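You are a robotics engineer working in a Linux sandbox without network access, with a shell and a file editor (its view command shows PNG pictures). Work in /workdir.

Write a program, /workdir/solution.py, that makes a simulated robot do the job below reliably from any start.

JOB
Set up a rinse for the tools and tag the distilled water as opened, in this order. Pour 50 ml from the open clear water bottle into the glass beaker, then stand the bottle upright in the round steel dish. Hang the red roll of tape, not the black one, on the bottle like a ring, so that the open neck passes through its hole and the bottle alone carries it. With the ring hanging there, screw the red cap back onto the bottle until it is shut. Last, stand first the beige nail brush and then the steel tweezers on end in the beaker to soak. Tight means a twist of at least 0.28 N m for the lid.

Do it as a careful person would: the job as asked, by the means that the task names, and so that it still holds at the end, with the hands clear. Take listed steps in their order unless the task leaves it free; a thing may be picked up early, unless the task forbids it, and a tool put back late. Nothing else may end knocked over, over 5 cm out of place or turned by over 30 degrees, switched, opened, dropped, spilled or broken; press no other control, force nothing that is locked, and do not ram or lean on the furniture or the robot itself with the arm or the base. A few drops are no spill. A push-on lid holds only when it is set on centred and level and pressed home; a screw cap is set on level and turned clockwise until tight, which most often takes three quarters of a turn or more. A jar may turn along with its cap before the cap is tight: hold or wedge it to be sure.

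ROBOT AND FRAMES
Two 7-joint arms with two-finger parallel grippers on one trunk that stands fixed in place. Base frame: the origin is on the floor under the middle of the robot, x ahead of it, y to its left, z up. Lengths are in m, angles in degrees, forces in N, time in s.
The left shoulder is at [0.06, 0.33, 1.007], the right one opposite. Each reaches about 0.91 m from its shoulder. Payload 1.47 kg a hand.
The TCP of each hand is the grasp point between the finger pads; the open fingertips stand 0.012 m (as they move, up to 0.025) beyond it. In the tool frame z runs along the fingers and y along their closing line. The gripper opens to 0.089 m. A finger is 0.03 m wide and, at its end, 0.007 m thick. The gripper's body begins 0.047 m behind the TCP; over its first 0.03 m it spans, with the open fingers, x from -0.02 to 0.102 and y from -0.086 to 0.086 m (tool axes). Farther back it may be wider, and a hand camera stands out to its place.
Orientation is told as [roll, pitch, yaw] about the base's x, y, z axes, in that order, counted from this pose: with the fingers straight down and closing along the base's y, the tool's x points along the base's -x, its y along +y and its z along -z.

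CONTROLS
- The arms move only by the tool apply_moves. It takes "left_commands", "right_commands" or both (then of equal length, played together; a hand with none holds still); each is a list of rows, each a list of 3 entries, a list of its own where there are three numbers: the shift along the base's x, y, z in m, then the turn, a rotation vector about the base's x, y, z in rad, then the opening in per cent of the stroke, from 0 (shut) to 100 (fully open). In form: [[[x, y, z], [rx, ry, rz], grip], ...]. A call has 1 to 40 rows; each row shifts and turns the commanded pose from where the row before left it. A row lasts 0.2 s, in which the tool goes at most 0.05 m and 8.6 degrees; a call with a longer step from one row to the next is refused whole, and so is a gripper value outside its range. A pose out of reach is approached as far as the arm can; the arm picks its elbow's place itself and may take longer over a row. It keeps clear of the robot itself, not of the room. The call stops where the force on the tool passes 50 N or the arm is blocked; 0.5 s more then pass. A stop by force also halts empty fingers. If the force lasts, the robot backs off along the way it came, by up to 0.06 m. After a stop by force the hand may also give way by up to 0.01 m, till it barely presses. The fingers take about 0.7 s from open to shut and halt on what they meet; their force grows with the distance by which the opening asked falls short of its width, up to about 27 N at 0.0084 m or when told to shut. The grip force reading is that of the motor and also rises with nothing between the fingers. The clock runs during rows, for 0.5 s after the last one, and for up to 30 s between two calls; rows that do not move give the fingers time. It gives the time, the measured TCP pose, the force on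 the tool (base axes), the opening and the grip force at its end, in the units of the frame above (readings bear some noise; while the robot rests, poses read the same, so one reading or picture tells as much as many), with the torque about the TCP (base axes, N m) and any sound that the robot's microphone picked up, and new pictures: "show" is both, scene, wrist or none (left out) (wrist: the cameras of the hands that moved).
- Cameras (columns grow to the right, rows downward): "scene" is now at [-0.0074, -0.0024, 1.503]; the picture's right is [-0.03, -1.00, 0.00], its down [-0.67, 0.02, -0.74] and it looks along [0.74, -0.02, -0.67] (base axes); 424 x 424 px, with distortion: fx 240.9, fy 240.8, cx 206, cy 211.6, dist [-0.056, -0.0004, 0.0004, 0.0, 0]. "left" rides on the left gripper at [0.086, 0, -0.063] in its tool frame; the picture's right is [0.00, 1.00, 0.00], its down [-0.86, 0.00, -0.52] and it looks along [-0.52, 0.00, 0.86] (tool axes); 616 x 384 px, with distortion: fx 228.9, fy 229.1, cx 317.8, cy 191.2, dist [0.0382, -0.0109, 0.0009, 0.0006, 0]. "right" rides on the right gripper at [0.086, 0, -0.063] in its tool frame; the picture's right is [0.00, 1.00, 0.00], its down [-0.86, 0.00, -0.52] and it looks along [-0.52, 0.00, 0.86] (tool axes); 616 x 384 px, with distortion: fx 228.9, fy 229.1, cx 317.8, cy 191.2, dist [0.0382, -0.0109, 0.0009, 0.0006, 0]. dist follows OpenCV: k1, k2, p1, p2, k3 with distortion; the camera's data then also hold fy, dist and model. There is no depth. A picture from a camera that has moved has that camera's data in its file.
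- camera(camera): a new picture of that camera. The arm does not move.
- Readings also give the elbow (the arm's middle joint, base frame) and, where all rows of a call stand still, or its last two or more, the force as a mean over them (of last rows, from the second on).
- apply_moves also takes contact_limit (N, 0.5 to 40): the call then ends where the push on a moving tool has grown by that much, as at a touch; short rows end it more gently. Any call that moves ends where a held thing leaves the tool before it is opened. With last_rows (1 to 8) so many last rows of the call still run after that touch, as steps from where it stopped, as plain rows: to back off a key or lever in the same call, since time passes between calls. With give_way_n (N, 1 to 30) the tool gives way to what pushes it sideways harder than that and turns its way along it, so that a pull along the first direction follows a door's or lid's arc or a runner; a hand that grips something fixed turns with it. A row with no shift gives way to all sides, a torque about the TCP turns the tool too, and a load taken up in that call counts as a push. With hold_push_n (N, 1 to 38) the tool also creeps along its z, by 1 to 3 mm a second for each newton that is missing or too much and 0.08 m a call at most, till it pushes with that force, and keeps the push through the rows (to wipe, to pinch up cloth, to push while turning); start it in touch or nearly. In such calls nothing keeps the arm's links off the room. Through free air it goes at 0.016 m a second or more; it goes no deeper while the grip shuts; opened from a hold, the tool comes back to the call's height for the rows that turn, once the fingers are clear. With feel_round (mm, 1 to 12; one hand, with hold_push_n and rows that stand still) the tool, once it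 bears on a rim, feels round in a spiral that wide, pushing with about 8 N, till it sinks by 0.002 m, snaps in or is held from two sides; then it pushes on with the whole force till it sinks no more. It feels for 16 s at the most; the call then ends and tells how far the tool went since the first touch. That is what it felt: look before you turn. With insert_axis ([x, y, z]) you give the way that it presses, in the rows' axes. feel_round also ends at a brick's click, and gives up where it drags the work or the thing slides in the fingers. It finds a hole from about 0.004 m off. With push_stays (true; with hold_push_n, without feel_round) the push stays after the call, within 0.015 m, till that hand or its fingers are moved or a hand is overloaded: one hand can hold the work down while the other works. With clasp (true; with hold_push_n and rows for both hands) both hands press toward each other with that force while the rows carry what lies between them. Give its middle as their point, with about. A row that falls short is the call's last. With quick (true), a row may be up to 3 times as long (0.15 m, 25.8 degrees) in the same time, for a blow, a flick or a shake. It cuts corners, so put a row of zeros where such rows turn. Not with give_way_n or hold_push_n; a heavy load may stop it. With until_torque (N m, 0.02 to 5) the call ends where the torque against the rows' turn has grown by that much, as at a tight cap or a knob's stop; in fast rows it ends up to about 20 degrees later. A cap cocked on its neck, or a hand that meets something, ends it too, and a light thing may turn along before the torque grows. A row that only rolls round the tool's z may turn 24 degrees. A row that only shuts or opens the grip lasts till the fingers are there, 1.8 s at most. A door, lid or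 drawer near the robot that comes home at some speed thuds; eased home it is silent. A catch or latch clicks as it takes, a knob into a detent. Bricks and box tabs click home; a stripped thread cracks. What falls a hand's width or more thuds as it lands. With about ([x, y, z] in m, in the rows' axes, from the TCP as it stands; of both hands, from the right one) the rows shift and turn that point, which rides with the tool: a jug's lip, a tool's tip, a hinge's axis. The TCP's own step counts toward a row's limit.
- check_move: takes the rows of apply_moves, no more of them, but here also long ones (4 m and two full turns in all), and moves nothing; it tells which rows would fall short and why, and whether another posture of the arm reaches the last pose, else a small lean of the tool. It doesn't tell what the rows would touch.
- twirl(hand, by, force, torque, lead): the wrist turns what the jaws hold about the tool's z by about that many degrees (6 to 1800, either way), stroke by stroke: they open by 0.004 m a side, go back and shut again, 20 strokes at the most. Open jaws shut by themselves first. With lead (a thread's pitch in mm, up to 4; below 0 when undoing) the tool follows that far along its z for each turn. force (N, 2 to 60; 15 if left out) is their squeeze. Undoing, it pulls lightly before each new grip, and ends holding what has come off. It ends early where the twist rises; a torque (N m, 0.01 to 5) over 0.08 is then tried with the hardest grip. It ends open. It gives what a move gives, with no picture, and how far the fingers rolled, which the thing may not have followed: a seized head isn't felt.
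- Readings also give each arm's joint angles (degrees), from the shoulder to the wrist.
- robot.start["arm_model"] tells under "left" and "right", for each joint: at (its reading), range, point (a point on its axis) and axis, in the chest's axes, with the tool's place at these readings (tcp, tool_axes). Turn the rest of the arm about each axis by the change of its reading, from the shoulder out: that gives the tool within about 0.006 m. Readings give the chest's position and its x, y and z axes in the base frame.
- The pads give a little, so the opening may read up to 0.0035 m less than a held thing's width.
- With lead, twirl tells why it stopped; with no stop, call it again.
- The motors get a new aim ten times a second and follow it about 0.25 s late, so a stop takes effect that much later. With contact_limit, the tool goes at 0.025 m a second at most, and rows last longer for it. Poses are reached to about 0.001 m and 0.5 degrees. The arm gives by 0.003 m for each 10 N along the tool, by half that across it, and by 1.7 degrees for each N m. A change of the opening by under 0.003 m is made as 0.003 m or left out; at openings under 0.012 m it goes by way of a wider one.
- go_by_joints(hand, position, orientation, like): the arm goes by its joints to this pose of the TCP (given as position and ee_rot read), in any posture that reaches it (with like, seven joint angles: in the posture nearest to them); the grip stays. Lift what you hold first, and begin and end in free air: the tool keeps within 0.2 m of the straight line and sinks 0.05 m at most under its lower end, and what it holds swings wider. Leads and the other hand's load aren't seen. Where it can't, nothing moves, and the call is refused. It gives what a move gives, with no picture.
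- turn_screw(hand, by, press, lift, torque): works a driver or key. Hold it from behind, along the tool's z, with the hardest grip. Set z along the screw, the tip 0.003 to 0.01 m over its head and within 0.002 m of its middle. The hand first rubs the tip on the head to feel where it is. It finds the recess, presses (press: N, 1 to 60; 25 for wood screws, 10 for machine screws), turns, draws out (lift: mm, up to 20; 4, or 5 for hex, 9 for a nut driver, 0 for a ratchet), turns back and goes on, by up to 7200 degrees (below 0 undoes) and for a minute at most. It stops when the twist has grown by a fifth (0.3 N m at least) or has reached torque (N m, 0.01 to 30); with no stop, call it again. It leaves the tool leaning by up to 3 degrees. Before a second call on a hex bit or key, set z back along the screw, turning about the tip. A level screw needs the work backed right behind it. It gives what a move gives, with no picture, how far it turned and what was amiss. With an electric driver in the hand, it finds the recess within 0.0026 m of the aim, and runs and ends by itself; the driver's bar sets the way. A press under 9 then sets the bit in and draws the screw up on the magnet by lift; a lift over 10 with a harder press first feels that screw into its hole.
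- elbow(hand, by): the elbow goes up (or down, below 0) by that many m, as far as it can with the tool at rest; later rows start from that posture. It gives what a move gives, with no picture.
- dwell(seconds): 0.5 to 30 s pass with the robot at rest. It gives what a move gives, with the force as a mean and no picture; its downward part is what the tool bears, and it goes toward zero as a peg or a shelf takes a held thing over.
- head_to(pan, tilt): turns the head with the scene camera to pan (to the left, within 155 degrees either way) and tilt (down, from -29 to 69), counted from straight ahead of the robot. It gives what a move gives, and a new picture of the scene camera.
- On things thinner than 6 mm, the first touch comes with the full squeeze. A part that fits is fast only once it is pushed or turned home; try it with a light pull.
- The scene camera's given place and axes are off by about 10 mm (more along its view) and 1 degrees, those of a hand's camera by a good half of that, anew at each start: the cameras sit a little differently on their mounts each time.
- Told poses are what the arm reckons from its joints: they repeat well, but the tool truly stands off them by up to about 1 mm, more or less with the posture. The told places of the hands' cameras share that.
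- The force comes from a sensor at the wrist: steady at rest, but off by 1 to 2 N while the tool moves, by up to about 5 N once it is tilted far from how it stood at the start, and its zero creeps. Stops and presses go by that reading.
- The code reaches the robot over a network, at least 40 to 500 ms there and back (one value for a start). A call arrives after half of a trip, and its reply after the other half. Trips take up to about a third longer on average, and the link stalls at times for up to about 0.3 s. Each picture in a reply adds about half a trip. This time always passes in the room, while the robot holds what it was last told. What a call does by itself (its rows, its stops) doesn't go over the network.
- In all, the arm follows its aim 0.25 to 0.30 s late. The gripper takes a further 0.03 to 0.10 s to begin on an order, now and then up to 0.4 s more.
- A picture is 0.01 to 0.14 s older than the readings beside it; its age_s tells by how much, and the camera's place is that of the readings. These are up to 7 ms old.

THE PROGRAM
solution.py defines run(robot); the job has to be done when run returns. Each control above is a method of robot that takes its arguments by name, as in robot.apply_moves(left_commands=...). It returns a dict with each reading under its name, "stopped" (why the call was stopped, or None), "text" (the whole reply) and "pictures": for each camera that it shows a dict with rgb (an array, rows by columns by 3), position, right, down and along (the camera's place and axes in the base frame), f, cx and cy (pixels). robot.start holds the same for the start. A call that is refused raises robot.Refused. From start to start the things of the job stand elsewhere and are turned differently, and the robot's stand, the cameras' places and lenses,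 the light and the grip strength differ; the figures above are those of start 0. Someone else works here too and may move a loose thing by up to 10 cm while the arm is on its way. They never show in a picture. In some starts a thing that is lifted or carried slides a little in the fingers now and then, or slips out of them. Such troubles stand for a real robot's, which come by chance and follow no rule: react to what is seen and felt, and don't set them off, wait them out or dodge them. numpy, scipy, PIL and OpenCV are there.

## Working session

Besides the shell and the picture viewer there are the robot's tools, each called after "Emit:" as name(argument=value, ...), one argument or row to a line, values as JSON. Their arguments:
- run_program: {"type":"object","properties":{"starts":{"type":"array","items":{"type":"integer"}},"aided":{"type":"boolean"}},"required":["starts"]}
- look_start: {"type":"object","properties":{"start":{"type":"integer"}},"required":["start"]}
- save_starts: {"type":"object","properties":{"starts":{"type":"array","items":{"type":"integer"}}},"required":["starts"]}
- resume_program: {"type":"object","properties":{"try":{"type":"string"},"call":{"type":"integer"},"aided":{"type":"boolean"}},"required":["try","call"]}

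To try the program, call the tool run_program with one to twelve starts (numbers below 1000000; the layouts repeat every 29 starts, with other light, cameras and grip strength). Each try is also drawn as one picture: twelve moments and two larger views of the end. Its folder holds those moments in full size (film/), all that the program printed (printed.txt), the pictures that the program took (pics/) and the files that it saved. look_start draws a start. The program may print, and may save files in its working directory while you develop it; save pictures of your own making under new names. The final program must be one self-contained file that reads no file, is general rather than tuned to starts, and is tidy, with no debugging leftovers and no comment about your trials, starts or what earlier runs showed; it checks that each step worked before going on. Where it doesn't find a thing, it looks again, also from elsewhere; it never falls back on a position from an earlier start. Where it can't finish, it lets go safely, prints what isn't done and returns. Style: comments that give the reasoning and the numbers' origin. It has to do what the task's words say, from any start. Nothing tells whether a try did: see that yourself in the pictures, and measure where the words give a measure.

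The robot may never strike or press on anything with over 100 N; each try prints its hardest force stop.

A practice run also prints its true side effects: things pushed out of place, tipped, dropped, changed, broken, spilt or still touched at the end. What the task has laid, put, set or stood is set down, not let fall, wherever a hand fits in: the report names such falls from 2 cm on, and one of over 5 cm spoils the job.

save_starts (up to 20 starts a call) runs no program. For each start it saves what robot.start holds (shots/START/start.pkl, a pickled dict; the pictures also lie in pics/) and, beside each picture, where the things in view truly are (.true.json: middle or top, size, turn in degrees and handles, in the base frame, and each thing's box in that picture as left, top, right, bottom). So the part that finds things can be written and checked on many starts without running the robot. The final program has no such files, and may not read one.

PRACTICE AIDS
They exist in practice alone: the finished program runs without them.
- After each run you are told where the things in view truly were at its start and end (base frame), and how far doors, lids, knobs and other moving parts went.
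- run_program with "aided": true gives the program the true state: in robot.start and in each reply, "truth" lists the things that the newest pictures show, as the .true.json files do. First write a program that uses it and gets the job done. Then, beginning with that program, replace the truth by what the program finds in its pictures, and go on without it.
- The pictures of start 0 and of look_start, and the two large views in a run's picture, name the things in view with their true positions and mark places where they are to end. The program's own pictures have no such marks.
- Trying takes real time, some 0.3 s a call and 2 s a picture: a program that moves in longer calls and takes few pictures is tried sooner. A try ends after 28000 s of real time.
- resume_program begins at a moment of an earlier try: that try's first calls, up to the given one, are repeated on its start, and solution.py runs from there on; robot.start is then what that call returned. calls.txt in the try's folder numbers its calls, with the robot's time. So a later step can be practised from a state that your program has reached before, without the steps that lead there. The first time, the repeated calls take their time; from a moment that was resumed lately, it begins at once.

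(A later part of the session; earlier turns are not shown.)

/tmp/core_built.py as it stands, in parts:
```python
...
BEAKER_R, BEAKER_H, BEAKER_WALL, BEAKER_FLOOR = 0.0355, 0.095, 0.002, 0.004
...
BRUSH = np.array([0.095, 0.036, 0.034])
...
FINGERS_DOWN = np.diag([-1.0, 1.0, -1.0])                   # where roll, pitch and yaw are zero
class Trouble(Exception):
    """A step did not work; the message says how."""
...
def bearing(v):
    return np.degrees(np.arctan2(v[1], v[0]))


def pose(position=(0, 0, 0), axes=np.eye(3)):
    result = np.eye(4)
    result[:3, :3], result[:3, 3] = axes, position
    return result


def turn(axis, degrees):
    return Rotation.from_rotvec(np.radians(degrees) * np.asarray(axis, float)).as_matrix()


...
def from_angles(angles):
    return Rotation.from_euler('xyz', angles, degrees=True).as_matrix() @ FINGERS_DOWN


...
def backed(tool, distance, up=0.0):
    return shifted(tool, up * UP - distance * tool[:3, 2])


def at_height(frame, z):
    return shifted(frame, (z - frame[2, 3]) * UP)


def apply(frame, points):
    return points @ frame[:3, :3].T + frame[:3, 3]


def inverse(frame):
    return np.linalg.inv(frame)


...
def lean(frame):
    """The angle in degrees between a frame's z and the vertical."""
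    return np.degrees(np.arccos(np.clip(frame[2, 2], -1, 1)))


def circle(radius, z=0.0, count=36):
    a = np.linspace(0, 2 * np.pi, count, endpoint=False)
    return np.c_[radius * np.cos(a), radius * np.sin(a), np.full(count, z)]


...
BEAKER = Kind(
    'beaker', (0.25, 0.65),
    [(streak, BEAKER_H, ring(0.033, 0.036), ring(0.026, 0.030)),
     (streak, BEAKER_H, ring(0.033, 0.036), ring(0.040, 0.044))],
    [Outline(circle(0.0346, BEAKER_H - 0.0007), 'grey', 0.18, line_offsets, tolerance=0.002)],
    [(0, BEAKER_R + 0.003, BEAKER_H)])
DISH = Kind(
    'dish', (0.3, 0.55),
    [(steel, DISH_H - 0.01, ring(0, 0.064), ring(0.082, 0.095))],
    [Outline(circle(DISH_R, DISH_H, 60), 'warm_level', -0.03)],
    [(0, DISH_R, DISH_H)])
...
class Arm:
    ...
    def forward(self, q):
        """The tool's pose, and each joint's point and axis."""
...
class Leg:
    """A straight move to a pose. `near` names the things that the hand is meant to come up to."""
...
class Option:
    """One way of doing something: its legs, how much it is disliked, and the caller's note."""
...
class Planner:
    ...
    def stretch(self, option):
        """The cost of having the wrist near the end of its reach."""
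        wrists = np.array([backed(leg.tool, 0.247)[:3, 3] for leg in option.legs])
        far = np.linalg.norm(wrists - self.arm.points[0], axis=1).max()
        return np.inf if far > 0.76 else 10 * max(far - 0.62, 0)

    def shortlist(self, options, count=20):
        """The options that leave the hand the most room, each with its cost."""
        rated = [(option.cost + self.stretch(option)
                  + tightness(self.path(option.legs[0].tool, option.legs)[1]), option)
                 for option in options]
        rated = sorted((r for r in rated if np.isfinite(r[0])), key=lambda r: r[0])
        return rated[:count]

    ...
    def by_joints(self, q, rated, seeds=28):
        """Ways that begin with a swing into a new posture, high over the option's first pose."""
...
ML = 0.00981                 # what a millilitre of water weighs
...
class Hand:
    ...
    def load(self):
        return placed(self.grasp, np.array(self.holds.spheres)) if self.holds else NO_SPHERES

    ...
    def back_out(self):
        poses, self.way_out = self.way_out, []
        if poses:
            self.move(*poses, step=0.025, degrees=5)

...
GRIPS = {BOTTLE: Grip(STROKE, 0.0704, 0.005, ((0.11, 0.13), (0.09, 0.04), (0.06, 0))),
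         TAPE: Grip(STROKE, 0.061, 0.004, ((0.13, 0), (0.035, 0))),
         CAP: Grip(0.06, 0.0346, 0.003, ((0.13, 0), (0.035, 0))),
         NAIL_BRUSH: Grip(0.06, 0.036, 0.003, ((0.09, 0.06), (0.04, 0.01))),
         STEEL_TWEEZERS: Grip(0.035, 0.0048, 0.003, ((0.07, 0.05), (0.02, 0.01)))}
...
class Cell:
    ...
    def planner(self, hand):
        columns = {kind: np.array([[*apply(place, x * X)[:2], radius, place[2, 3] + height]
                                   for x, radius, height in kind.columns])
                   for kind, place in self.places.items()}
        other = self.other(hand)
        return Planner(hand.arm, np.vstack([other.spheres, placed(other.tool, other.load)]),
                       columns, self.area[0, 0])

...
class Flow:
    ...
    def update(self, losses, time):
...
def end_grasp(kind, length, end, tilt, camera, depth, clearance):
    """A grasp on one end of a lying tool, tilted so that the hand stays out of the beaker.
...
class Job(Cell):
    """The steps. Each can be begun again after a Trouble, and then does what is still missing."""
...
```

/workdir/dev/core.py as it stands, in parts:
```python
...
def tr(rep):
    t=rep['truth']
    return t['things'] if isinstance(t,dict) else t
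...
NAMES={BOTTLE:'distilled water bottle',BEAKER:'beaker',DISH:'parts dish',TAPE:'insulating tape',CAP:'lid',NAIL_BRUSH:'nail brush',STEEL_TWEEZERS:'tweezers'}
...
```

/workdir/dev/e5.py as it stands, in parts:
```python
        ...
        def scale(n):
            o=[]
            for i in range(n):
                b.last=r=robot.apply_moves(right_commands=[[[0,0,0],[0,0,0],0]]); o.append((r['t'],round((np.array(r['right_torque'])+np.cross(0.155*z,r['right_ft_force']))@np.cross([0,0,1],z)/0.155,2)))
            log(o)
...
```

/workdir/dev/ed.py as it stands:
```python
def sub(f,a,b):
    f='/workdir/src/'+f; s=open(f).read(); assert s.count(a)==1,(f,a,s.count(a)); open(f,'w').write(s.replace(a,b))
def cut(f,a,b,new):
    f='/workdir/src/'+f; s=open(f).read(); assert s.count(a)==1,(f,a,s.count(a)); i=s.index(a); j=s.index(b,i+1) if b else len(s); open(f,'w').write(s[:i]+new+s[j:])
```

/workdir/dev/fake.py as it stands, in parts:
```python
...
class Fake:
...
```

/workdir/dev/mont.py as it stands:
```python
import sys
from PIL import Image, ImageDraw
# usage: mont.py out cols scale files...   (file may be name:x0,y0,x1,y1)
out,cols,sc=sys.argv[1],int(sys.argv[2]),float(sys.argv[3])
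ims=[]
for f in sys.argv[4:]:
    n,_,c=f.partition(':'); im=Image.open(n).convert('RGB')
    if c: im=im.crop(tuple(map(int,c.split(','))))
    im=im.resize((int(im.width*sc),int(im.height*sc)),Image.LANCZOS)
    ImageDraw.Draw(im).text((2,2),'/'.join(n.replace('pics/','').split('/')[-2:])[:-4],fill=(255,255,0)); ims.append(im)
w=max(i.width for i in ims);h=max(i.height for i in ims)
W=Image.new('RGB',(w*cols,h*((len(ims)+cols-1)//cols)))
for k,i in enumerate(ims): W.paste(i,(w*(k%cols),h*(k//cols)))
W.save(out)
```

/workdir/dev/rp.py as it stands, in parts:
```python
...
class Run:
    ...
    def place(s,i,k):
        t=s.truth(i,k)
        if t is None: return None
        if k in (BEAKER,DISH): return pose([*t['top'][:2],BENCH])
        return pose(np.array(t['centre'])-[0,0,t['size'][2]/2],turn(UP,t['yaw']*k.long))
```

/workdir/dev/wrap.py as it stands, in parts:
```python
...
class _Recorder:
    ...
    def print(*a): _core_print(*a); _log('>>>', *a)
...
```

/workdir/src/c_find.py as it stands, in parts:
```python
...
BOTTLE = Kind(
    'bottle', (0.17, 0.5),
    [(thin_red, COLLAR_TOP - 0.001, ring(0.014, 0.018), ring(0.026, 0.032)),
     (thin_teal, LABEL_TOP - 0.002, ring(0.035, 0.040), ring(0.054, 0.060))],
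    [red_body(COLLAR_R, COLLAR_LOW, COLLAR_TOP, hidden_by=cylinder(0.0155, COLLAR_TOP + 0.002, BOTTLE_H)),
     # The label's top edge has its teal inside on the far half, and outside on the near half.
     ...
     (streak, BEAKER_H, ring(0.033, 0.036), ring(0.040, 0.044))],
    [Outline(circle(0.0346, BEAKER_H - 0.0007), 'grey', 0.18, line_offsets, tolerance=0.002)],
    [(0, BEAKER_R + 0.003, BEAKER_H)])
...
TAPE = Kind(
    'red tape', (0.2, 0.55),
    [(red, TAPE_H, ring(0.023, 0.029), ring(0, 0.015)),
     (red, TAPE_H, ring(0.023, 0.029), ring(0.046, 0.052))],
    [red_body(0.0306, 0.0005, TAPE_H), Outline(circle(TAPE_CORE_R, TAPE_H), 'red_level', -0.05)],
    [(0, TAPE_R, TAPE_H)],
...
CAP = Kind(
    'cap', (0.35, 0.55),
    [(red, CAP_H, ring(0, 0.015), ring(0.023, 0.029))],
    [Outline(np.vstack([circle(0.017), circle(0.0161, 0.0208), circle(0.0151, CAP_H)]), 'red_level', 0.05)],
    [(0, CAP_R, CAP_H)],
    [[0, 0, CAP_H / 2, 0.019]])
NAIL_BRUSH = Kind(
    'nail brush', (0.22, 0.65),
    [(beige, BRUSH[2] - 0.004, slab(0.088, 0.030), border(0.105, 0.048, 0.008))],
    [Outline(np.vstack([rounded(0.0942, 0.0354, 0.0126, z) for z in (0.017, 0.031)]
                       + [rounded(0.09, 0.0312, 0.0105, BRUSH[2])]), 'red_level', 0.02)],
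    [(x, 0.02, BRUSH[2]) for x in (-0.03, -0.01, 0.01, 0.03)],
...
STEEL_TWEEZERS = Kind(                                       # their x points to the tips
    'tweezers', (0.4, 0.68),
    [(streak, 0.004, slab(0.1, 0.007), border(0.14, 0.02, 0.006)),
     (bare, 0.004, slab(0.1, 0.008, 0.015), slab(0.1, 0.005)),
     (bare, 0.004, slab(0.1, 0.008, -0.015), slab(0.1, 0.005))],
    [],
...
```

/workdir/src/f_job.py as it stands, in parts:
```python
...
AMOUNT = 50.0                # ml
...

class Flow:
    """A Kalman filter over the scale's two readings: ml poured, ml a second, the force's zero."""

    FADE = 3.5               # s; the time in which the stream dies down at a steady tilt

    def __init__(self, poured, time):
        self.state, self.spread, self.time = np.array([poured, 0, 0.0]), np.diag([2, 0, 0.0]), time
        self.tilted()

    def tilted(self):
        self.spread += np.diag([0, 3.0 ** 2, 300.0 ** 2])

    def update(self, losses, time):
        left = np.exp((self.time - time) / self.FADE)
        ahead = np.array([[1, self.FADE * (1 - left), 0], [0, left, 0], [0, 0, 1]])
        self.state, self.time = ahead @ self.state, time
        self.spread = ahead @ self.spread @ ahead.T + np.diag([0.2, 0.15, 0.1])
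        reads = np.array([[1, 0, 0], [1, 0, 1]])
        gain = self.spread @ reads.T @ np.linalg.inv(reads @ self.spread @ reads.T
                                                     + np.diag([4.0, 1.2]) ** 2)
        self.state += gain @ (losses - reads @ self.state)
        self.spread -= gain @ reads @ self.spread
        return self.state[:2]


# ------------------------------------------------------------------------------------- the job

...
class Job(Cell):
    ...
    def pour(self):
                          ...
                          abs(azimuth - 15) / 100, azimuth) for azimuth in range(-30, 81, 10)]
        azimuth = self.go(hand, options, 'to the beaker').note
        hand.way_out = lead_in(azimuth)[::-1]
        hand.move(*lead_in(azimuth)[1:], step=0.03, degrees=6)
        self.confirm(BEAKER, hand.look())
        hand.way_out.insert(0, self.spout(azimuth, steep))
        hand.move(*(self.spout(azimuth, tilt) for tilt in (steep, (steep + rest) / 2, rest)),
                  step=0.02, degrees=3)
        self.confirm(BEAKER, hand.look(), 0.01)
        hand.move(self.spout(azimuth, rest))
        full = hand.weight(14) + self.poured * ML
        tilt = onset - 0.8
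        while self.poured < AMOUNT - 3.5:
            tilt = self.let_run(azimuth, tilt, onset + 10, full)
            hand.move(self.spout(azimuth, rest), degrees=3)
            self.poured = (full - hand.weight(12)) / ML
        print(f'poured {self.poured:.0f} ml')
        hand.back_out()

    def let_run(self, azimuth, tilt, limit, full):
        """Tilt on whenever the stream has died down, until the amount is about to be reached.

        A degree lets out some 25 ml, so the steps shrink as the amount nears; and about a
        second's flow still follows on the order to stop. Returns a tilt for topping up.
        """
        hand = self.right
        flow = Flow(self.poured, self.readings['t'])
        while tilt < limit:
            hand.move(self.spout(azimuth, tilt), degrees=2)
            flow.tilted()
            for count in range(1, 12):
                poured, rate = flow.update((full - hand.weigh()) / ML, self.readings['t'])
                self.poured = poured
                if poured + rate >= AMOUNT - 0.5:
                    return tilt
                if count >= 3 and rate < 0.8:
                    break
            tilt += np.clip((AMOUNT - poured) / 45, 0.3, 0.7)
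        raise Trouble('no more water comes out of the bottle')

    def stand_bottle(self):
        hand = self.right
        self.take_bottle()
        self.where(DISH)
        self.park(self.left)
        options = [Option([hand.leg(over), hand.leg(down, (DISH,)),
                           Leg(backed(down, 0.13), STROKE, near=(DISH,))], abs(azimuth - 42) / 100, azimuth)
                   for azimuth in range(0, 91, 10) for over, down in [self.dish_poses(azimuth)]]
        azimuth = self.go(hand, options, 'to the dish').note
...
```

View /workdir/v/a.png

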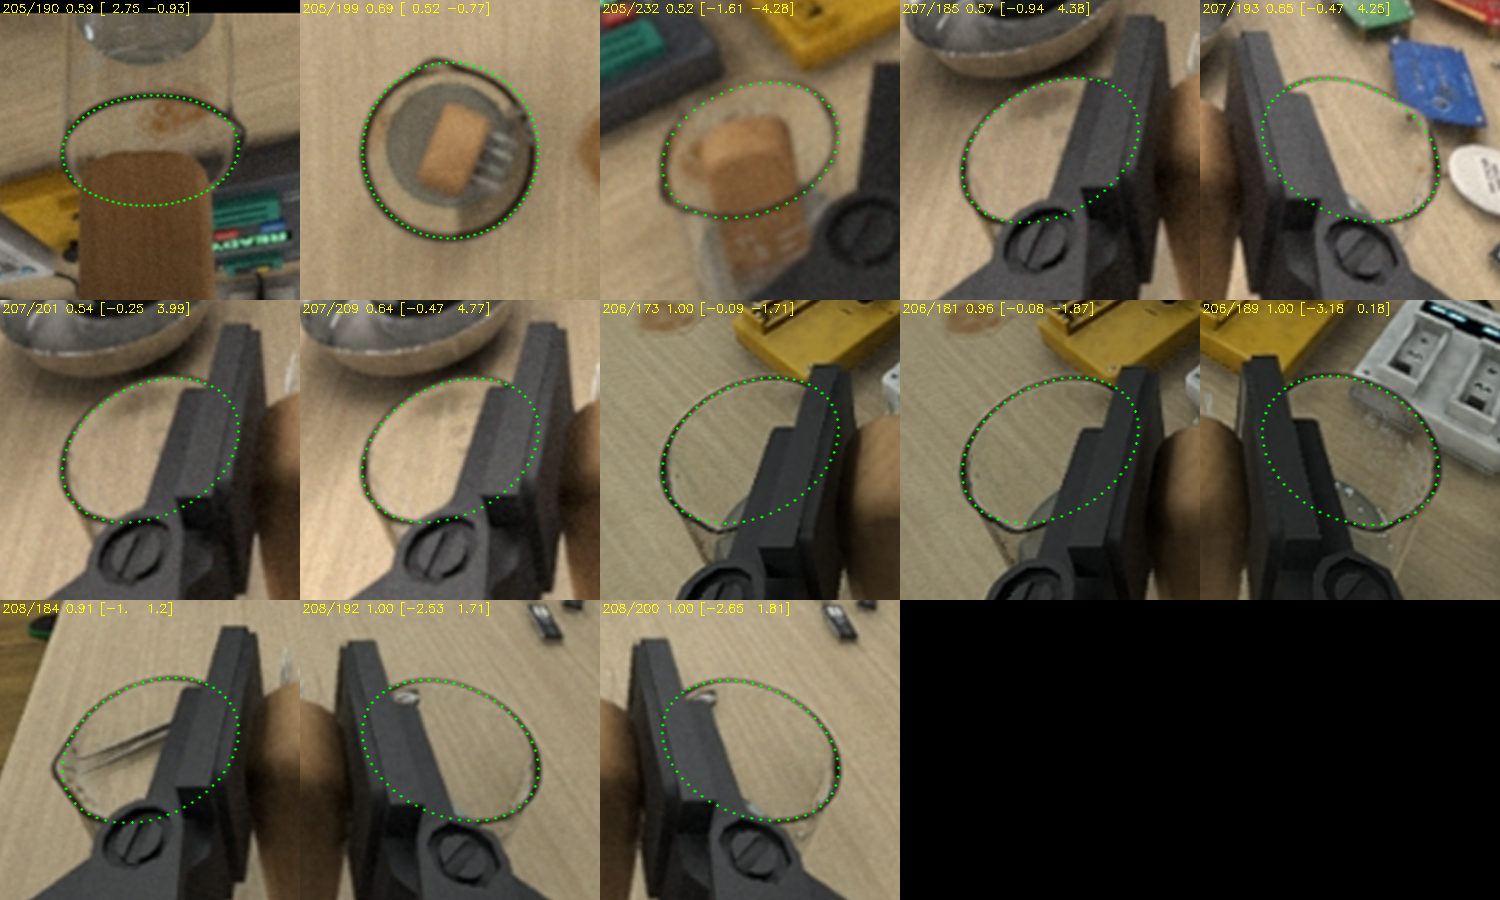

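```bash
cd /workdir/dev; export OMP_NUM_THREADS=1 OPENBLAS_NUM_THREADS=1; python3 - <<'E'
from ed import *
sub('c_find.py',"circle(0.0346, BEAKER_H - 0.0007), 'grey', 0.18","circle(0.0351, BEAKER_H), 'grey', 0.15")
E
cat > t29.py <<'E'
# true place of held things in tool axes
from rp import *
for d in sorted(glob.glob('/workdir/runs/'+sys.argv[1])):
    calls=pickle.load(open(d+'/calls.pkl','rb')); cur={}; out={}
    for i,(n,a,r) in enumerate(calls):
        if not isinstance(r,dict): continue
        cur.update(r)
        if not r.get('pictures') or 'truth' not in r: continue
        for k,h in ((BOTTLE,'right'),(TAPE,'left'),(CAP,'left'),(NAIL_BRUSH,'right'),(STEEL_TWEEZERS,'right')):
            if abs(cur[h+'_gripper_width']-GRIPS[k].width)>.003 or cur[h+'_finger_force']<10: continue
            T=pose(cur[h+'_position'],from_angles(cur[h+'_ee_rot']))
            for t in tr(r):
                if t['name']==NAMES[k]:
                    p=apply(inverse(T),np.array(t['centre']))*1000
                    if np.linalg.norm(p)<75: out.setdefault(k.name,[]).append(f"{i}:({p[0]:.0f},{p[1]:.0f},{p[2]:.0f})t{t['tilt']}/{lean(T@pose(axes=FINGERS_DOWN)) if k is not BOTTLE else lean(T@pose(axes=turn(Y,90))):.0f}")
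    print(d[-12:]); [print('  ',k,*v) for k,v in out.items()]
E
python3 t29.py '01[01]*'
```

```text
010_start101
   bottle 20:(-18,1,17)t2/0 22:(-17,0,17)t1/0 30:(-17,0,17)t70/71 36:(-18,1,18)t1/1 42:(-17,1,17)t71/71 48:(-17,1,17)t1/1 54:(-17,1,17)t70/71 60:(-17,1,17)t1/1 66:(-18,0,18)t70/70
010_start109
   bottle 20:(-18,-0,-3)t1/0 22:(-18,-0,-4)t1/0 30:(-18,-0,-3)t70/69 32:(-18,0,-4)t90/90 38:(-19,-1,-4)t9/9 41:(-19,-1,-4)t9/9 44:(-19,-1,-4)t9/9 50:(-19,0,-4)t71/70 52:(-19,1,-4)t90/90 58:(-19,-0,-4)t9/9 64:(-18,-0,-3)t71/70 66:(-18,-0,-3)t90/89 72:(-19,0,-4)t6/7 78:(-18,-0,-4)t70/70 80:(-19,1,-3)t90/90
010_start113
   bottle 20:(-18,-0,2)t0/0 22:(-19,-0,2)t0/0 30:(-18,0,3)t70/70 32:(-18,-0,3)t89/89 38:(-19,0,3)t0/0 41:(-19,1,3)t0/0 44:(-19,1,3)t0/0 47:(-19,0,3)t0/0 50:(-19,0,3)t0/0 53:(-19,1,3)t0/0 56:(-19,0,3)t0/0 59:(-19,1,3)t0/0 62:(-19,1,3)t0/0 65:(-19,1,3)t0/0 68:(-19,0,3)t0/0 71:(-19,0,3)t0/0 74:(-19,0,4)t0/0 77:(-19,1,3)t0/0 80:(-19,1,3)t0/0 83:(-19,0,3)t0/0 86:(-19,0,3)t0/0 89:(-19,1,3)t0/0
010_start116
011_start205
   bottle 20:(-18,-1,4)t0/0 22:(-18,-1,3)t0/0 30:(-18,-1,4)t70/70 32:(-19,-1,4)t89/89 110:(-18,-1,4)t1/1 111:(-18,-1,4)t1/1 113:(-19,-1,4)t1/1 114:(-19,-1,4)t1/1 161:(10,-1,1)t0/0 163:(10,-1,1)t0/0 169:(11,-1,0)t0/0
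   red tape 129:(2,0,15)t0/0 131:(3,-0,16)t0/0 134:(2,-1,15)t1/1 136:(3,0,16)t1/1
   cap 149:(1,0,24)t0/0 151:(2,0,23)t0/0 154:(1,1,23)t2/1 157:(0,0,23)t2/1 161:(0,0,23)t2/1 163:(0,0,23)t1/1
   nail brush 185:(28,-1,42)t0/40 187:(29,-2,42)t0/40 190:(29,0,42)t92/52 192:(30,-1,41)t91/51 194:(29,0,42)t90/50
   tweezers 227:(-55,-2,24)t0/0 229:(-56,-2,24)t0/0 232:(-55,-1,24)t90/90
011_start206
   bottle 20:(-19,0,5)t0/0 22:(-19,0,6)t0/0 30:(-21,-1,4)t70/70 32:(-22,-1,-2)t89/89 96:(-20,-1,-2)t6/7 97:(-20,-1,-2)t6/7 99:(-21,-0,-2)t6/7 100:(-21,-0,-2)t6/7 147:(10,-0,2)t0/0 149:(10,-0,2)t0/0 155:(11,-1,1)t0/0
   red tape 115:(2,0,15)t0/0 117:(2,-0,20)t1/0 120:(2,-0,20)t1/1 122:(2,-0,20)t0/1
   cap 135:(-0,1,23)t0/0 137:(0,-0,22)t0/0 140:(-0,-0,22)t1/0 143:(-1,0,22)t1/0 147:(-1,0,22)t1/0 149:(-1,-0,22)t0/0
   nail brush 168:(-35,2,15)t0/5 170:(-35,1,15)t0/5 173:(-34,-0,16)t91/86 175:(-34,1,17)t91/86 177:(-34,0,17)t91/86 181:(-36,-0,16)t91/86 183:(-36,0,17)t92/87 185:(-36,0,16)t92/87 189:(-37,-0,16)t91/86 191:(-36,1,17)t92/87 193:(-37,1,16)t92/87 197:(-36,1,16)t92/87 199:(-35,-0,17)t92/87 201:(-37,0,16)t91/87
011_start207
   bottle 20:(-18,0,0)t0/0 22:(-18,-1,-1)t0/0 30:(-22,0,-2)t70/70 32:(-22,-0,-1)t90/90 91:(-22,-0,-2)t1/2 92:(-22,-0,-2)t1/2 94:(-21,0,-2)t1/0 95:(-21,0,-2)t1/0 142:(11,0,-0)t0/0 144:(12,-0,-0)t0/0 159:(11,-0,-0)t0/0 161:(11,-0,0)t0/0 167:(12,-0,-1)t1/0
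   red tape 110:(2,1,16)t0/0 112:(3,1,18)t1/0 115:(3,0,17)t0/0 117:(3,1,18)t0/1
   cap 130:(2,1,22)t0/0 132:(2,1,22)t0/0 135:(2,-0,22)t3/3 138:(3,-1,22)t3/3 142:(2,-1,22)t3/3 144:(2,-1,22)t1/1 152:(2,-1,19)t0/1 155:(2,-1,19)t0/1 159:(2,-1,19)t0/1 161:(2,-1,19)t1/0
   nail brush 180:(-37,1,15)t0/5 182:(-36,1,15)t0/5 185:(-36,1,15)t94/89 187:(-36,1,15)t92/87 189:(-37,1,15)t91/86 193:(-41,-1,14)t91/87 195:(-40,-0,15)t91/87 197:(-40,-0,15)t91/88 201:(-40,-0,15)t91/88 203:(-40,0,15)t91/87 205:(-42,-0,15)t91/87 209:(-42,-0,14)t91/88 211:(-42,-0,15)t91/88 213:(-42,-0,15)t91/88
011_start208
   bottle 20:(-20,0,5)t0/0 22:(-20,0,5)t0/0 30:(-20,-0,5)t69/70 32:(-20,-0,5)t88/89 90:(-20,0,4)t3/3 91:(-20,0,4)t3/3 93:(-20,0,4)t2/3 94:(-19,0,4)t2/3 141:(10,0,1)t0/0 143:(10,0,1)t0/0 158:(11,-0,2)t0/0 160:(11,-0,2)t0/0 166:(11,0,3)t1/0
   red tape 109:(1,0,16)t0/0 111:(2,-0,17)t0/0 114:(1,0,16)t0/0 116:(1,0,17)t0/1
   cap 129:(2,-0,23)t0/0 131:(2,0,23)t0/0 134:(1,-0,23)t1/1 137:(2,-0,23)t1/1 141:(2,-0,23)t1/1 143:(2,0,22)t1/2 151:(2,0,23)t3/3 154:(2,0,23)t3/3 158:(2,0,23)t3/3 160:(2,-0,23)t1/1
   nail brush 179:(-36,1,14)t0/5 181:(-36,2,14)t0/5 184:(-36,0,14)t91/86 186:(-36,0,15)t92/87 188:(-36,0,15)t92/87 192:(-36,1,14)t91/86 194:(-36,1,15)t91/86 196:(-36,1,14)t91/86 200:(-36,1,15)t92/87 202:(-35,1,15)t91/86 204:(-37,1,15)t91/86 208:(-36,0,15)t92/86 210:(-36,1,14)t91/86 212:(-36,-0,15)t91/86
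```

```bash
cd /workdir/dev; export OMP_NUM_THREADS=1 OPENBLAS_NUM_THREADS=1; cat fake.py | cut -c1-220; cat all.sh
```

```text
# kinematic stand-in for the robot: tests planning and flow without rendering
from core import *
import traceback
def layout(i):
    T={}
    for c in ['scene','left','right']:
        for t in json.load(open(f'/workdir/shots/{i}/pics/000_{c}.true.json'))['things']: T[t['name']]=t
    P={}
    for k,n in NAMES.items():
        t=T.get(n,T.get('lab '+n))
        if t: P[k]=pose([*t.get('centre',t.get('top'))[:2],BENCH],turn(UP,t['yaw']*k.long))
    low=min(p[0,3] for k,p in P.items()); edge=0.45 if low<0.525 else 0.5 if low<0.575 else 0.55
    if CAP not in P:
        d=P[DISH][:3,3]; x=edge+0.08; P[CAP]=pose([x,d[1]-np.sqrt(max(0.14**2-(d[0]-x)**2,0)),BENCH])
    return P,edge
class FakeView:
    def __init__(s,picture,eye,tool,width): s.eye=eye; s.tool=tool
    def without(s,b): return s
class Fake:
    class Refused(Exception): pass
    def __init__(s,i,moves=0,seed=0):
        s.start=st=pickle.load(open(f'/workdir/shots/{i}/start.pkl','rb')); s.P,s.edge=layout(i); s.rng=np.random.default_rng(seed*100+i)
        s.arm={h:Arm(st,h) for h in HANDS}; s.q={h:np.radians(st[h+'_joint angles']) for h in HANDS}; s.w={h:0.089 for h in HANDS}; s.held={h:None for h in HANDS}
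        s.t=0; s.poured=0; s.notes=[]; s.movable=set(s.rng.choice(7,moves,replace=False)); s.ncalls=0; s.swings=0; s.fixed=set()
    def tool(s,h): return s.arm[h].forward(s.q[h][None])[0][0]
    def reply(s,**kw):
        r=dict(t=s.t,stopped=None,text='',pictures={h:None for h in HANDS}); s.ncalls+=1
        for h in HANDS:
            T=s.tool(h); W=(2.25-s.poured*ML)*(s.held[h] is not None and s.held[h][0] is BOTTLE)
            r.update({h+'_position':T[:3,3],h+'_ee_rot':to_angles(T[:3,:3]),h+'_gripper_width':s.w[h],h+'_joint angles':np.degrees(s.q[h]),h+'_ft_force':np.array([0,0,-W+s.rng.normal()*.04]),h+'_torque':np.zeros(3),h+'_m
        r.update(kw); return r
    def tick(s,dt):
        s.t+=dt
        for h in HANDS:
            if s.held[h]: s.P[s.held[h][0]]=s.tool(h)@s.held[h][1]
            for j in list(s.movable):
                k=KINDS[j]
                if k not in s.fixed and np.linalg.norm(s.tool(h)[:3,3]-s.P[k][:3,3])<0.27 and s.t>15:
                    s.movable.discard(j)
                    for _ in range(100):
                        p=shifted(s.P[k],heading(s.rng.uniform(0,360))*s.rng.uniform(.05,.1)); R=lambda k:max(abs(x)+r for x,r,hh in k.columns)
                        if s.edge+R(k)*.6<p[0,3]<min(0.76,s.edge+0.27) and -0.52<p[1,3]<0.63 and all(apart(p,q)>R(k)+R(o)+0.015 for o,q in s.P.items() if o is not k): s.P[k]=p; s.notes.append('moved '+k.name); break
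        s.poured+=max((lean(s.P[BOTTLE])-91.9)*25-s.poured,0)*(1-np.exp(-dt/3.5))
    def track(s,h,q,cmd,row):
        n=max(1,int(np.ceil(max(np.linalg.norm(row[0])/.03,np.linalg.norm(row[1])/.15)))); ok=True
        for _ in range(n):
            cmd=pose(cmd[:3,3]+np.array(row[0])/n,Rotation.from_rotvec(np.array(row[1])/n).as_matrix()@cmd[:3,:3]); qq,o=s.arm[h].solve(cmd[None],q[None],8); q=qq[0]; ok&=o[0]
        return q,cmd,ok
    def check_move(s,**kw):
        (key,rows),=kw.items(); h=key[:-9]; q=s.q[h]; cmd=s.tool(h); assert len(rows)<=40
        for row in rows:
            q,cmd,ok=s.track(h,q,cmd,row)
            if not ok: return {h+' hand would fall short':'x'}
        return {}
    def apply_moves(s,left_commands=None,right_commands=None,show=None,contact_limit=None,**kw):
        R={h:r for h,r in zip(HANDS,(left_commands,right_commands)) if r}; cmd={h:s.tool(h) for h in R}; n=len(list(R.values())[0]); assert n<=40
        for i in range(n):
            for h,rows in R.items():
                row=rows[i]; assert np.linalg.norm(row[0])<=.05 and np.linalg.norm(row[1])<=np.radians(8.6) and 0<=row[2]<=100,row
                s.q[h],cmd[h],ok=s.track(h,s.q[h],cmd[h],row); w=row[2]*STROKE/100
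                if w<s.w[h]-1e-6 and not s.held[h] and w<1e-6:
                    tip=backed(s.tool(h),-0.01)[:3,3]
                    for k,p in s.P.items():
                        if k in GRIPS and k not in s.fixed and sphere_gap(np.r_[tip,0][None],placed(p,np.array(k.spheres)))<0.015:
                            w=GRIPS[k].width
                            if not(k is BOTTLE and TAPE in s.fixed): s.held[h]=(k,inverse(s.tool(h))@p)
                            break
                    s.w[h]=w
                elif w>1e-6:
                    if s.held[h]: 
                        if s.held[h][0] is not BOTTLE: s.fixed.add(s.held[h][0])
                        else: s.fixed|={DISH}; s.movable.discard(0)
                    s.held[h]=None; s.w[h]=w
                if s.held[h]: s.movable.discard(KINDS.index(s.held[h][0]))
            s.tick(0.2)
            if contact_limit and s.held[h]:
                k=s.held[h][0]; z=s.P[k][2,3]
                if z<{BOTTLE:.764,TAPE:.966,CAP:.991,NAIL_BRUSH:.81,STEEL_TWEEZERS:.814}[k]+.001: s.tick(.7); return s.reply(stopped='touch')
        s.tick(.7); return s.reply()
    def go_by_joints(s,hand,position,orientation,like): s.q[hand]=np.radians(like); s.tick(3); s.swings+=1; return s.reply()
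    def camera(s,camera): s.tick(.3); return dict(t=s.t,pictures={h:None for h in HANDS})
    def dwell(s,seconds): s.tick(seconds+.3); return s.reply()
    def twirl(s,hand,**kw): s.tick(30); s.w[hand]=.0515; s.held[hand]=None; s.fixed.add(CAP); return s.reply(stopped='torque',**{'fingers rolled':300})
def simulate(i,moves=0,seed=0,verbose=False):
    F=Fake(i,moves,seed)
    def canon(k,p): return p if k.long or lean(p)>20 else pose(p[:3,3])
    def fit(kind,views,guess,spread,about=None,slack=0):
        p=F.P[kind]
        if np.linalg.norm(p[:3,3]-guess[:3,3])>0.012: return guess,0.
        return pose(p[:3,3],guess[:3,:3]),1.
    C.View=FakeView; C.calibrate=lambda v:1000; C.learn_wood=lambda v:None; C.bench_area=lambda v:np.array([[F.edge,-.55],[F.edge+.36,.7]])
    C.fit=fit; C.refine=lambda k,v,g:fit(k,v,g,0); C.find=lambda k,v,a,floor=BENCH:canon(k,F.P[k]); C.bench_map=lambda v,f,h,a:(np.ones((101,101),np.float32),None)
    out=[]; C.print=lambda *a:out.append(' '.join(map(str,a)))
    go=C.Cell.go
    def go2(self,hand,options,purpose):
        t0=time.time(); n=F.swings; t=F.t
        try: r=go(self,hand,options,purpose)
        finally:
            if verbose: print(f'  {hand.name} {purpose} cpu {time.time()-t0:.1f} t {F.t-t:.1f} swings {F.swings-n}',np.degrees(hand.posture).round(),hand.tool[:3,3])
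        return r
    C.Cell.go=go2; t0=time.time()
    try: C.run(F)
    except Exception: out.append(traceback.format_exc())
    C.Cell.go=go
    print(i,f'cpu {time.time()-t0:.0f} t {F.t:.0f} calls {F.ncalls} swings {F.swings} ml {F.poured:.0f}',F.notes,[o for o in out if not o.startswith('poured')],flush=True)
if __name__=='__main__':
    a=sys.argv[1:]; moves=int(os.environ.get('M',0))
    for i in (map(int,a) if a else range(29)): simulate(i,moves,int(os.environ.get('S',0)),len(a)==1)
export OMP_NUM_THREADS=1 OPENBLAS_NUM_THREADS=1; cd /workdir/dev
(python3 fake.py $(seq 0 14) > /tmp/f1.txt & sleep 1; python3 fake.py $(seq 15 28) > /tmp/f2.txt; wait); cat /tmp/f1.txt /tmp/f2.txt | cut -c1-${W:-200}
```

```bash
cd /workdir/dev; export OMP_NUM_THREADS=1 OPENBLAS_NUM_THREADS=1; cat > t30.py <<'E'
# which brush grasps are possible in each layout?
from fake import *
for i in range(29):
    F=Fake(i); J=Job(F); J.area=np.array([[F.edge,-.55],[F.edge+.36,.7]]); J.places={k:p for k,p in F.P.items() if k not in (TAPE,CAP)}; J.places[BOTTLE]=at_height(F.P[DISH],.764)
    J.readings['left_position']=[.5,.48,1.12]
    pl=J.planner(J.right); pl.other_arm=np.array([[0,2,2,.01]]); out=[]; kind=NAIL_BRUSH; grip=GRIPS[kind]; place=F.P[kind]
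    for end in (1,-1):
      for tilt,cam in ((42,1),(50,1),(60,1),(70,1),(85,-1)):
        tool=place@end_grasp(kind,BRUSH[0],end,tilt,cam,.027,.003); legs=[Leg(backed(tool,*s),grip.opening,near=(kind,)) for s in (*grip.stages,(0,0))]; legs[0].near=()
        o=Option(legs); r=pl.shortlist([o]); w=pl.by_joints(J.right.posture,r)
        out.append(f'{min(x.cost for x in w):4.1f}' if w else ' arm' if r else ' far' if np.isinf(pl.stretch(o)) else ' gap')
      out.append('|')
    print(f'{i:2}',place[:2,3],f'{bearing(place[:3,0]):4.0f}',*out,'tw',F.P[STEEL_TWEEZERS][:2,3],round(bearing(F.P[STEEL_TWEEZERS][:3,0])),'bk',F.P[BEAKER][:2,3])
E
python3 t30.py
```

```text
 0 [ 0.57 -0.35] -148  1.1  1.0  0.8  0.8  1.2 |  far  gap  gap  gap  gap | tw [ 0.65 -0.48] 177 bk [ 0.59 -0.23]
 1 [ 0.57 -0.4 ] -165  1.5  1.3  1.0  0.8  1.2 |  far  far  arm  1.9  0.8 | tw [ 0.66 -0.29] -27 bk [ 0.54 -0.2 ]
 2 [ 0.53 -0.07]  -10  far  far  gap  gap  gap |  1.1  1.1  1.0  1.0  0.7 | tw [ 0.54 -0.34] 126 bk [ 0.64 -0.09]
 3 [ 0.69 -0.51]  111  gap  gap  gap  gap  1.1 |  far  far  far  far  2.2 | tw [ 0.54 -0.18] 47 bk [ 0.73 -0.37]
 4 [ 0.59 -0.45]  150  2.4  2.1  1.8  1.7  1.6 |  far  far  far  2.7  1.0 | tw [ 0.59 -0.33] 59 bk [0.64 0.09]
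 5 [ 0.71 -0.28]  -81  arm  arm  2.7  1.6  1.7 |  gap  gap  gap  gap  1.7 | tw [ 0.6  -0.11] -161 bk [ 0.61 -0.19]
 6 [ 0.69 -0.47]   56  far  far  arm  arm  1.5 |  0.8  0.8  0.8  0.8  1.3 | tw [ 0.61 -0.32] 74 bk [ 0.72 -0.21]
 7 [ 0.6  -0.19]   47  far  far  far  arm  1.5 |  0.8  0.8  0.8  0.8  1.2 | tw [ 0.56 -0.5 ] 53 bk [ 0.55 -0.05]
 8 [ 0.68 -0.35] -157  1.7  1.6  1.6  1.7  2.0 |  far  far  far  far  1.7 | tw [ 0.55 -0.35] -175 bk [ 0.64 -0.09]
 9 [ 0.73 -0.51] -160  0.8  0.8  0.8  0.8  1.6 |  far  far  far  far  far | tw [ 0.61 -0.5 ] 120 bk [ 0.7  -0.13]
10 [ 0.5  -0.36]  159  3.0  3.0  2.1  1.6  0.7 |  arm  arm  1.2  0.8  0.9 | tw [ 0.48 -0.11] -100 bk [ 0.69 -0.25]
11 [ 0.61 -0.35]  -85  1.2  1.0  0.8  0.7  1.1 |  gap  gap  gap  gap  gap | tw [ 0.62 -0.14] -90 bk [ 0.71 -0.27]
12 [ 0.53 -0.09]   72  far  arm  2.3  1.7  0.8 |  1.1  1.0  0.9  0.9  1.3 | tw [ 0.56 -0.23] 94 bk [ 0.69 -0.1 ]
13 [ 0.58 -0.4 ]  -17  far  far  arm  1.7  0.9 |  2.2  2.1  1.5  0.9  0.7 | tw [ 0.58 -0.12] -81 bk [ 0.68 -0.15]
14 [ 0.65 -0.32]   36  far  far  far  arm  1.3 |  0.8  0.8  0.8  0.8  1.2 | tw [ 0.69 -0.01] 0 bk [0.53 0.07]
15 [ 0.72 -0.27]   19  far  far  far  far  arm |  0.9  0.9  0.9  0.9  1.3 | tw [ 0.56 -0.22] 17 bk [ 0.54 -0.04]
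16 [ 0.62 -0.46]   40  far  far  arm  2.0  1.0 |  0.8  0.7  0.8  0.8  1.1 | tw [ 0.53 -0.26] 88 bk [ 0.69 -0.26]
17 [ 0.74 -0.32]  -20  far  far  far  far  far |  1.1  1.0  0.9  0.9  0.9 | tw [ 0.69 -0.43] -155 bk [ 0.72 -0.14]
18 [ 0.71 -0.31]  -45  far  far  far  far  2.7 |  1.2  1.0  1.0  1.0  0.8 | tw [ 0.56 -0.36] -67 bk [ 0.72 -0.1 ]
19 [ 0.73 -0.11]  116  arm  arm  3.6  gap  gap |  far  far  far  arm  arm | tw [ 0.55 -0.46] -164 bk [ 0.63 -0.13]
20 [ 0.72 -0.21] -109  1.6  2.1  gap  gap  gap |  far  far  far  far  arm | tw [ 0.59 -0.05] 64 bk [ 0.6  -0.23]
21 [ 0.49 -0.15]  147  1.1  1.1  1.1  1.0  0.7 |  gap  gap  gap  gap  gap | tw [ 0.49 -0.31] 84 bk [ 0.62 -0.2 ]
22 [ 0.54 -0.43]  109  gap  gap  gap  2.4  gap |  1.6  1.3  0.9  0.8  1.0 | tw [ 0.52 -0.15] 25 bk [ 0.55 -0.28]
23 [ 0.66 -0.15]   68  far  far  far  arm  1.5 |  gap  gap  gap  1.7  gap | tw [ 0.69 -0.05] 165 bk [ 0.55 -0.28]
24 [ 0.65 -0.19]  -45  far  far  arm  2.2  1.4 |  gap  gap  gap  gap  gap | tw [ 0.63 -0.36] -20 bk [ 0.54 -0.13]
25 [ 0.7  -0.25]  -38  far  far  far  far  2.1 |  gap  1.5  1.0  1.0  0.7 | tw [ 0.55 -0.34] 31 bk [ 0.54 -0.08]
26 [ 0.72 -0.48]   88  gap  gap  gap  gap  gap |  far  far  far  arm  2.3 | tw [ 0.6  -0.37] -56 bk [ 0.77 -0.35]
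27 [ 0.59 -0.37]   97  1.3  1.3  1.2  1.2  0.8 |  1.2  0.9  0.7  0.7  1.0 | tw [ 0.7  -0.33] 160 bk [ 0.72 -0.22]
28 [ 0.6  -0.27]  173  1.8  1.3  1.0  1.0  0.7 |  far  far  far  arm  1.1 | tw [ 0.56 -0.43] -25 bk [ 0.57 -0.11]
```

```bash
cd /workdir/dev; export OMP_NUM_THREADS=1 OPENBLAS_NUM_THREADS=1; python3 - <<'E'
from fake import *
import collections
F=Fake(0); a=F.arm['right']; q=np.random.default_rng(0).uniform(a.low,a.high,(20000,7)); T,P,_=a.forward(q); print('max wrist',np.linalg.norm(P[:,5]-P[:,0],axis=1).max(), np.linalg.norm(T[:,:3,3]-.247*T[:,:3,2]-P[:,0],axis=1).max())
names=collections.Counter()
for i in range(29):
    T={}
    for c in ['scene','left','right']:
        for t in json.load(open(f'/workdir/shots/{i}/pics/000_{c}.true.json'))['things']: T[t['name']+str(np.round(t.get('centre',t.get('top')),1))]=t
    for t in T.values(): names[t['name']]+=1
print(names)
E
python3 mont.py /workdir/v/a.png 4 0.9 $(for i in 3 9 17 19 20 23 24 26; do echo /workdir/shots/$i/pics/000_scene.png; done)
```

```text
max wrist 0.6482057109410589 0.7240607824091253
Counter({'distilled water bottle': 29, 'lab beaker': 29, 'parts dish': 29, 'insulating tape': 29, 'nail brush': 29, 'tweezers': 29, 'beaker': 23, 'lid': 11, 'steel parts dish': 1})
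```

View /workdir/v/a.png

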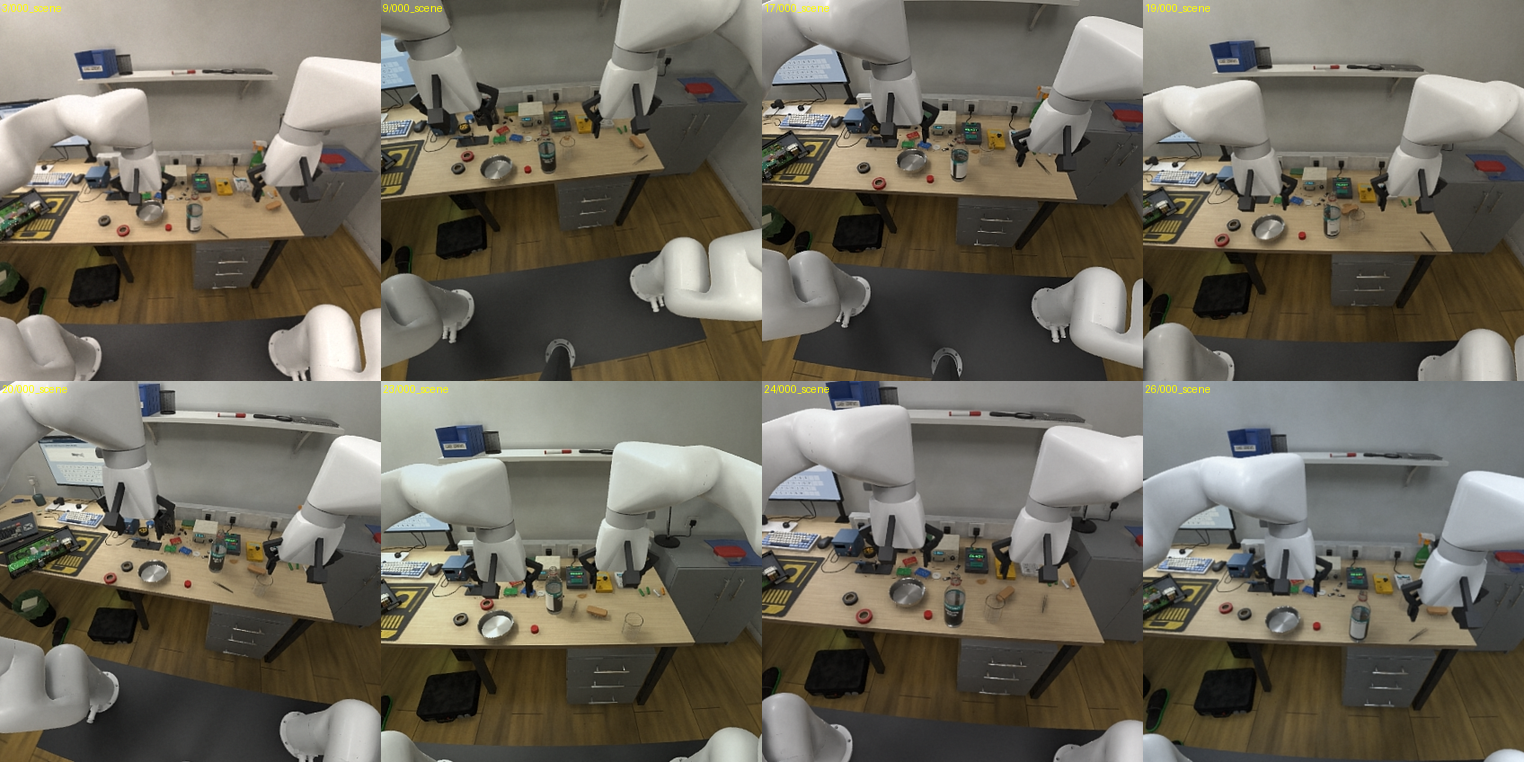

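```bash
cd /workdir/dev; cp -r ../src /tmp/src_011; python3 - <<'E'
from ed import *
cut('f_job.py',"class Flow:","# ------------------------------------------------------------------------------------- the job",'''def likelihood(error, spread):
    """Near to a normal density, but with tails that a stray reading cannot empty."""
    return (1 + (error / spread) ** 2 / 6) ** -3.5


class Stream:
    """How much has run out: many guesses at how the bottle runs, weighed against the scale.

    As weighed on this bottle, each degree beyond the first drop lets out 27 ml in the end, and
    what is still to come falls off with a time constant of 3.6 s.
    """

    def __init__(self, onset, time):
        chance = np.random.default_rng(0)
        off, (a, b, c) = chance.uniform(-3, 3, 40000), chance.normal(size=(3, 40000))
        self.onset, self.weights = onset + off, likelihood(off, 0.5)
        self.per_degree, self.fade = 27 * np.exp(0.15 * a), 3.6 * np.exp(0.2 * b)
        self.zero = 1.2 * c      # ml; the error in the weight of the full bottle
        self.out, self.tilt, self.time = np.zeros(len(off)), 0.0, time
        self.force_zeros = []    # what each reading since the last move makes of the force's zero

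    def after(self, seconds):
        to_come = np.maximum(self.per_degree * (self.tilt - self.onset) - self.out, 0)
        return self.out + to_come * (1 - np.exp(-seconds / self.fade))

    def amount(self, seconds_ahead=0.0):
        return np.average(self.after(seconds_ahead), weights=self.weights)

    def tilt_for(self, amount):
        """The tilt that lets out less than this in the end, in five cases out of six."""
        tilts = self.onset + amount / self.per_degree
        order = np.argsort(tilts)
        return np.interp(self.weights.sum() / 6, np.cumsum(self.weights[order]), tilts[order])

    def tilted(self, tilt, time):
        self.out, self.time = self.after(time - self.time), time
        self.tilt, self.force_zeros = tilt, []

    def weighed(self, by_torque, by_force, time):
        """Take in the two readings of the loss, in ml."""
        self.out, self.time = self.after(time - self.time), time
        self.weights *= likelihood(by_torque - self.out - self.zero, 4)
        if self.force_zeros:
            self.weights *= likelihood(by_force - self.out - np.mean(self.force_zeros[-6:], 0), 2)
        self.force_zeros.append(by_force - self.out)
        self.weights /= self.weights.sum()


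''')
cut('f_job.py',"        self.confirm(BEAKER, hand.look(), 0.01)\n","    def stand_bottle(self):",'''        self.confirm(BEAKER, hand.look(), 0.01)
        hand.move(self.spout(azimuth, rest))
        self.let_run(azimuth, rest, onset)
        print(f'poured {self.poured:.0f} ml')
        hand.back_out()

    def let_run(self, azimuth, rest, onset):
        """Tilt on in small steps, and back to `rest` as the amount is reached; then weigh again."""
        hand, before = self.right, self.poured
        full = hand.weight(12)
        self.confirm(BEAKER, hand.look(), 0.006)
        stream = Stream(onset, self.readings['t'])

        def tilt_to(tilt):
            hand.move(self.spout(azimuth, tilt), degrees=3)
            stream.tilted(lean(hand.thing), self.readings['t'] - 0.3)    # a call ends with a rest

        def weigh():
            stream.weighed(*(full - hand.weigh()) / ML, self.readings['t'])
            self.poured = before + stream.amount()

        deadline = self.readings['t'] + 120
        while self.poured < AMOUNT - 3:
            # Aiming 7 ml beyond leaves a stream of 2 ml a second at the end. It runs on for 0.9 s
            # after the order to stop, and the next reading is a second away.
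            while before + stream.amount(0.9 + 0.5) < AMOUNT:
                if self.readings['t'] > deadline:
                    raise Trouble('no more water comes out of the bottle')
                tilt = stream.tilt_for(AMOUNT - before + 7)
                if tilt > stream.tilt + 0.15 and (len(stream.force_zeros) >= 4 or stream.tilt < rest + 1):
                    tilt_to(tilt)
                weigh()
            tilt_to(rest)
            for _ in range(8):
                weigh()

''')
E
cat > t31.py <<'E'
# closed-loop pour against several flow laws
from core import *
rng=np.random.default_rng(1)
class Sim:
    def __init__(s,law): s.law=law; s.on=92+rng.normal()*.5+(rng.random()<.1)*rng.normal()*1.2; s.V=0; s.tilt=89; s.q=[]; s.t=0; s.net=rng.uniform(.05,.6); s.fz=0; s.k=27.3*np.exp(rng.normal()*.08); s.peak=0; s.moves=0
    def tick(s,dt):
        for _ in range(int(dt/.05+.5)):
            s.t+=.05
            while s.q and s.q[0][0]<=s.t: s.tilt=s.q.pop(0)[1]
            h=max(s.k*(s.tilt-s.on)-s.V,0); r=s.law(h); s.V+=r*.05; s.peak=max(s.peak,r)
    def move(s,tilt,degrees): s.tick(s.net/2+.05); s.aim=tilt+rng.normal()*.2; s.q.append((s.t+.45,s.aim)); s.tick(.4+.5); s.readings['t']=s.t; s.tick(s.net/2); s.fz+=rng.normal()*15; s.moves+=1
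    def weigh(s):
        s.tick(s.net/2+.05+.25); f=s.V+s.fz+rng.normal()*1.2; s.tick(.25); q=s.V+rng.normal()*4; s.readings['t']=s.t; s.tick(s.net/2); return -np.array([q,f])*ML
    def weight(s,n): return np.mean([s.weigh()[0] for _ in range(n)])
    def look(s): pass
    def confirm(s,*a): pass
    def spout(s,a,t): return t
    thing=property(lambda s:pose(axes=turn(X,s.aim)))
for name,law in (('linear',lambda h:h/3.65),('weir',lambda h:h**1.5/17),('fast',lambda h:h/2),('slow',lambda h:h/6),('floor',lambda h:(h>2)*(h/4+.7))):
    R=[]
    for n in range(40):
        s=Sim(law); s.readings={'t':0}; s.right=s; s.poured=0
        Job.let_run(s,0,89,92); R.append((s.V,s.poured,s.t,s.peak,s.moves))
    R=np.array(R); print(name,'mean',R.mean(0),'sd',R.std(0),'range',R[:,0].min().round(),R[:,0].max().round())
E
export OMP_NUM_THREADS=1 OPENBLAS_NUM_THREADS=1; time python3 t31.py
```

```text
linear mean [49.37 49.49 30.23 11.95  3.17] sd [2.1  1.39 6.71 3.24 1.05] range 46.0 54.0
weir mean [51.35 50.77 32.91 19.17  3.98] sd [2.9  2.17 7.46 8.17 0.99] range 46.0 58.0
fast mean [51.29 51.31 31.38 21.1   3.88] sd [3.29 2.38 6.85 6.08 1.23] range 47.0 64.0
slow mean [51.61 51.1  31.38  8.56  3.25] sd [2.24 1.77 5.37 2.51 0.7 ] range 47.0 57.0
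floor mean [49.53 49.91 29.91 12.45  3.02] sd [2.3  1.56 7.4  4.46 1.04] range 45.0 58.0
real	0m10.443s
user	0m9.660s
sys	0m0.628s
```

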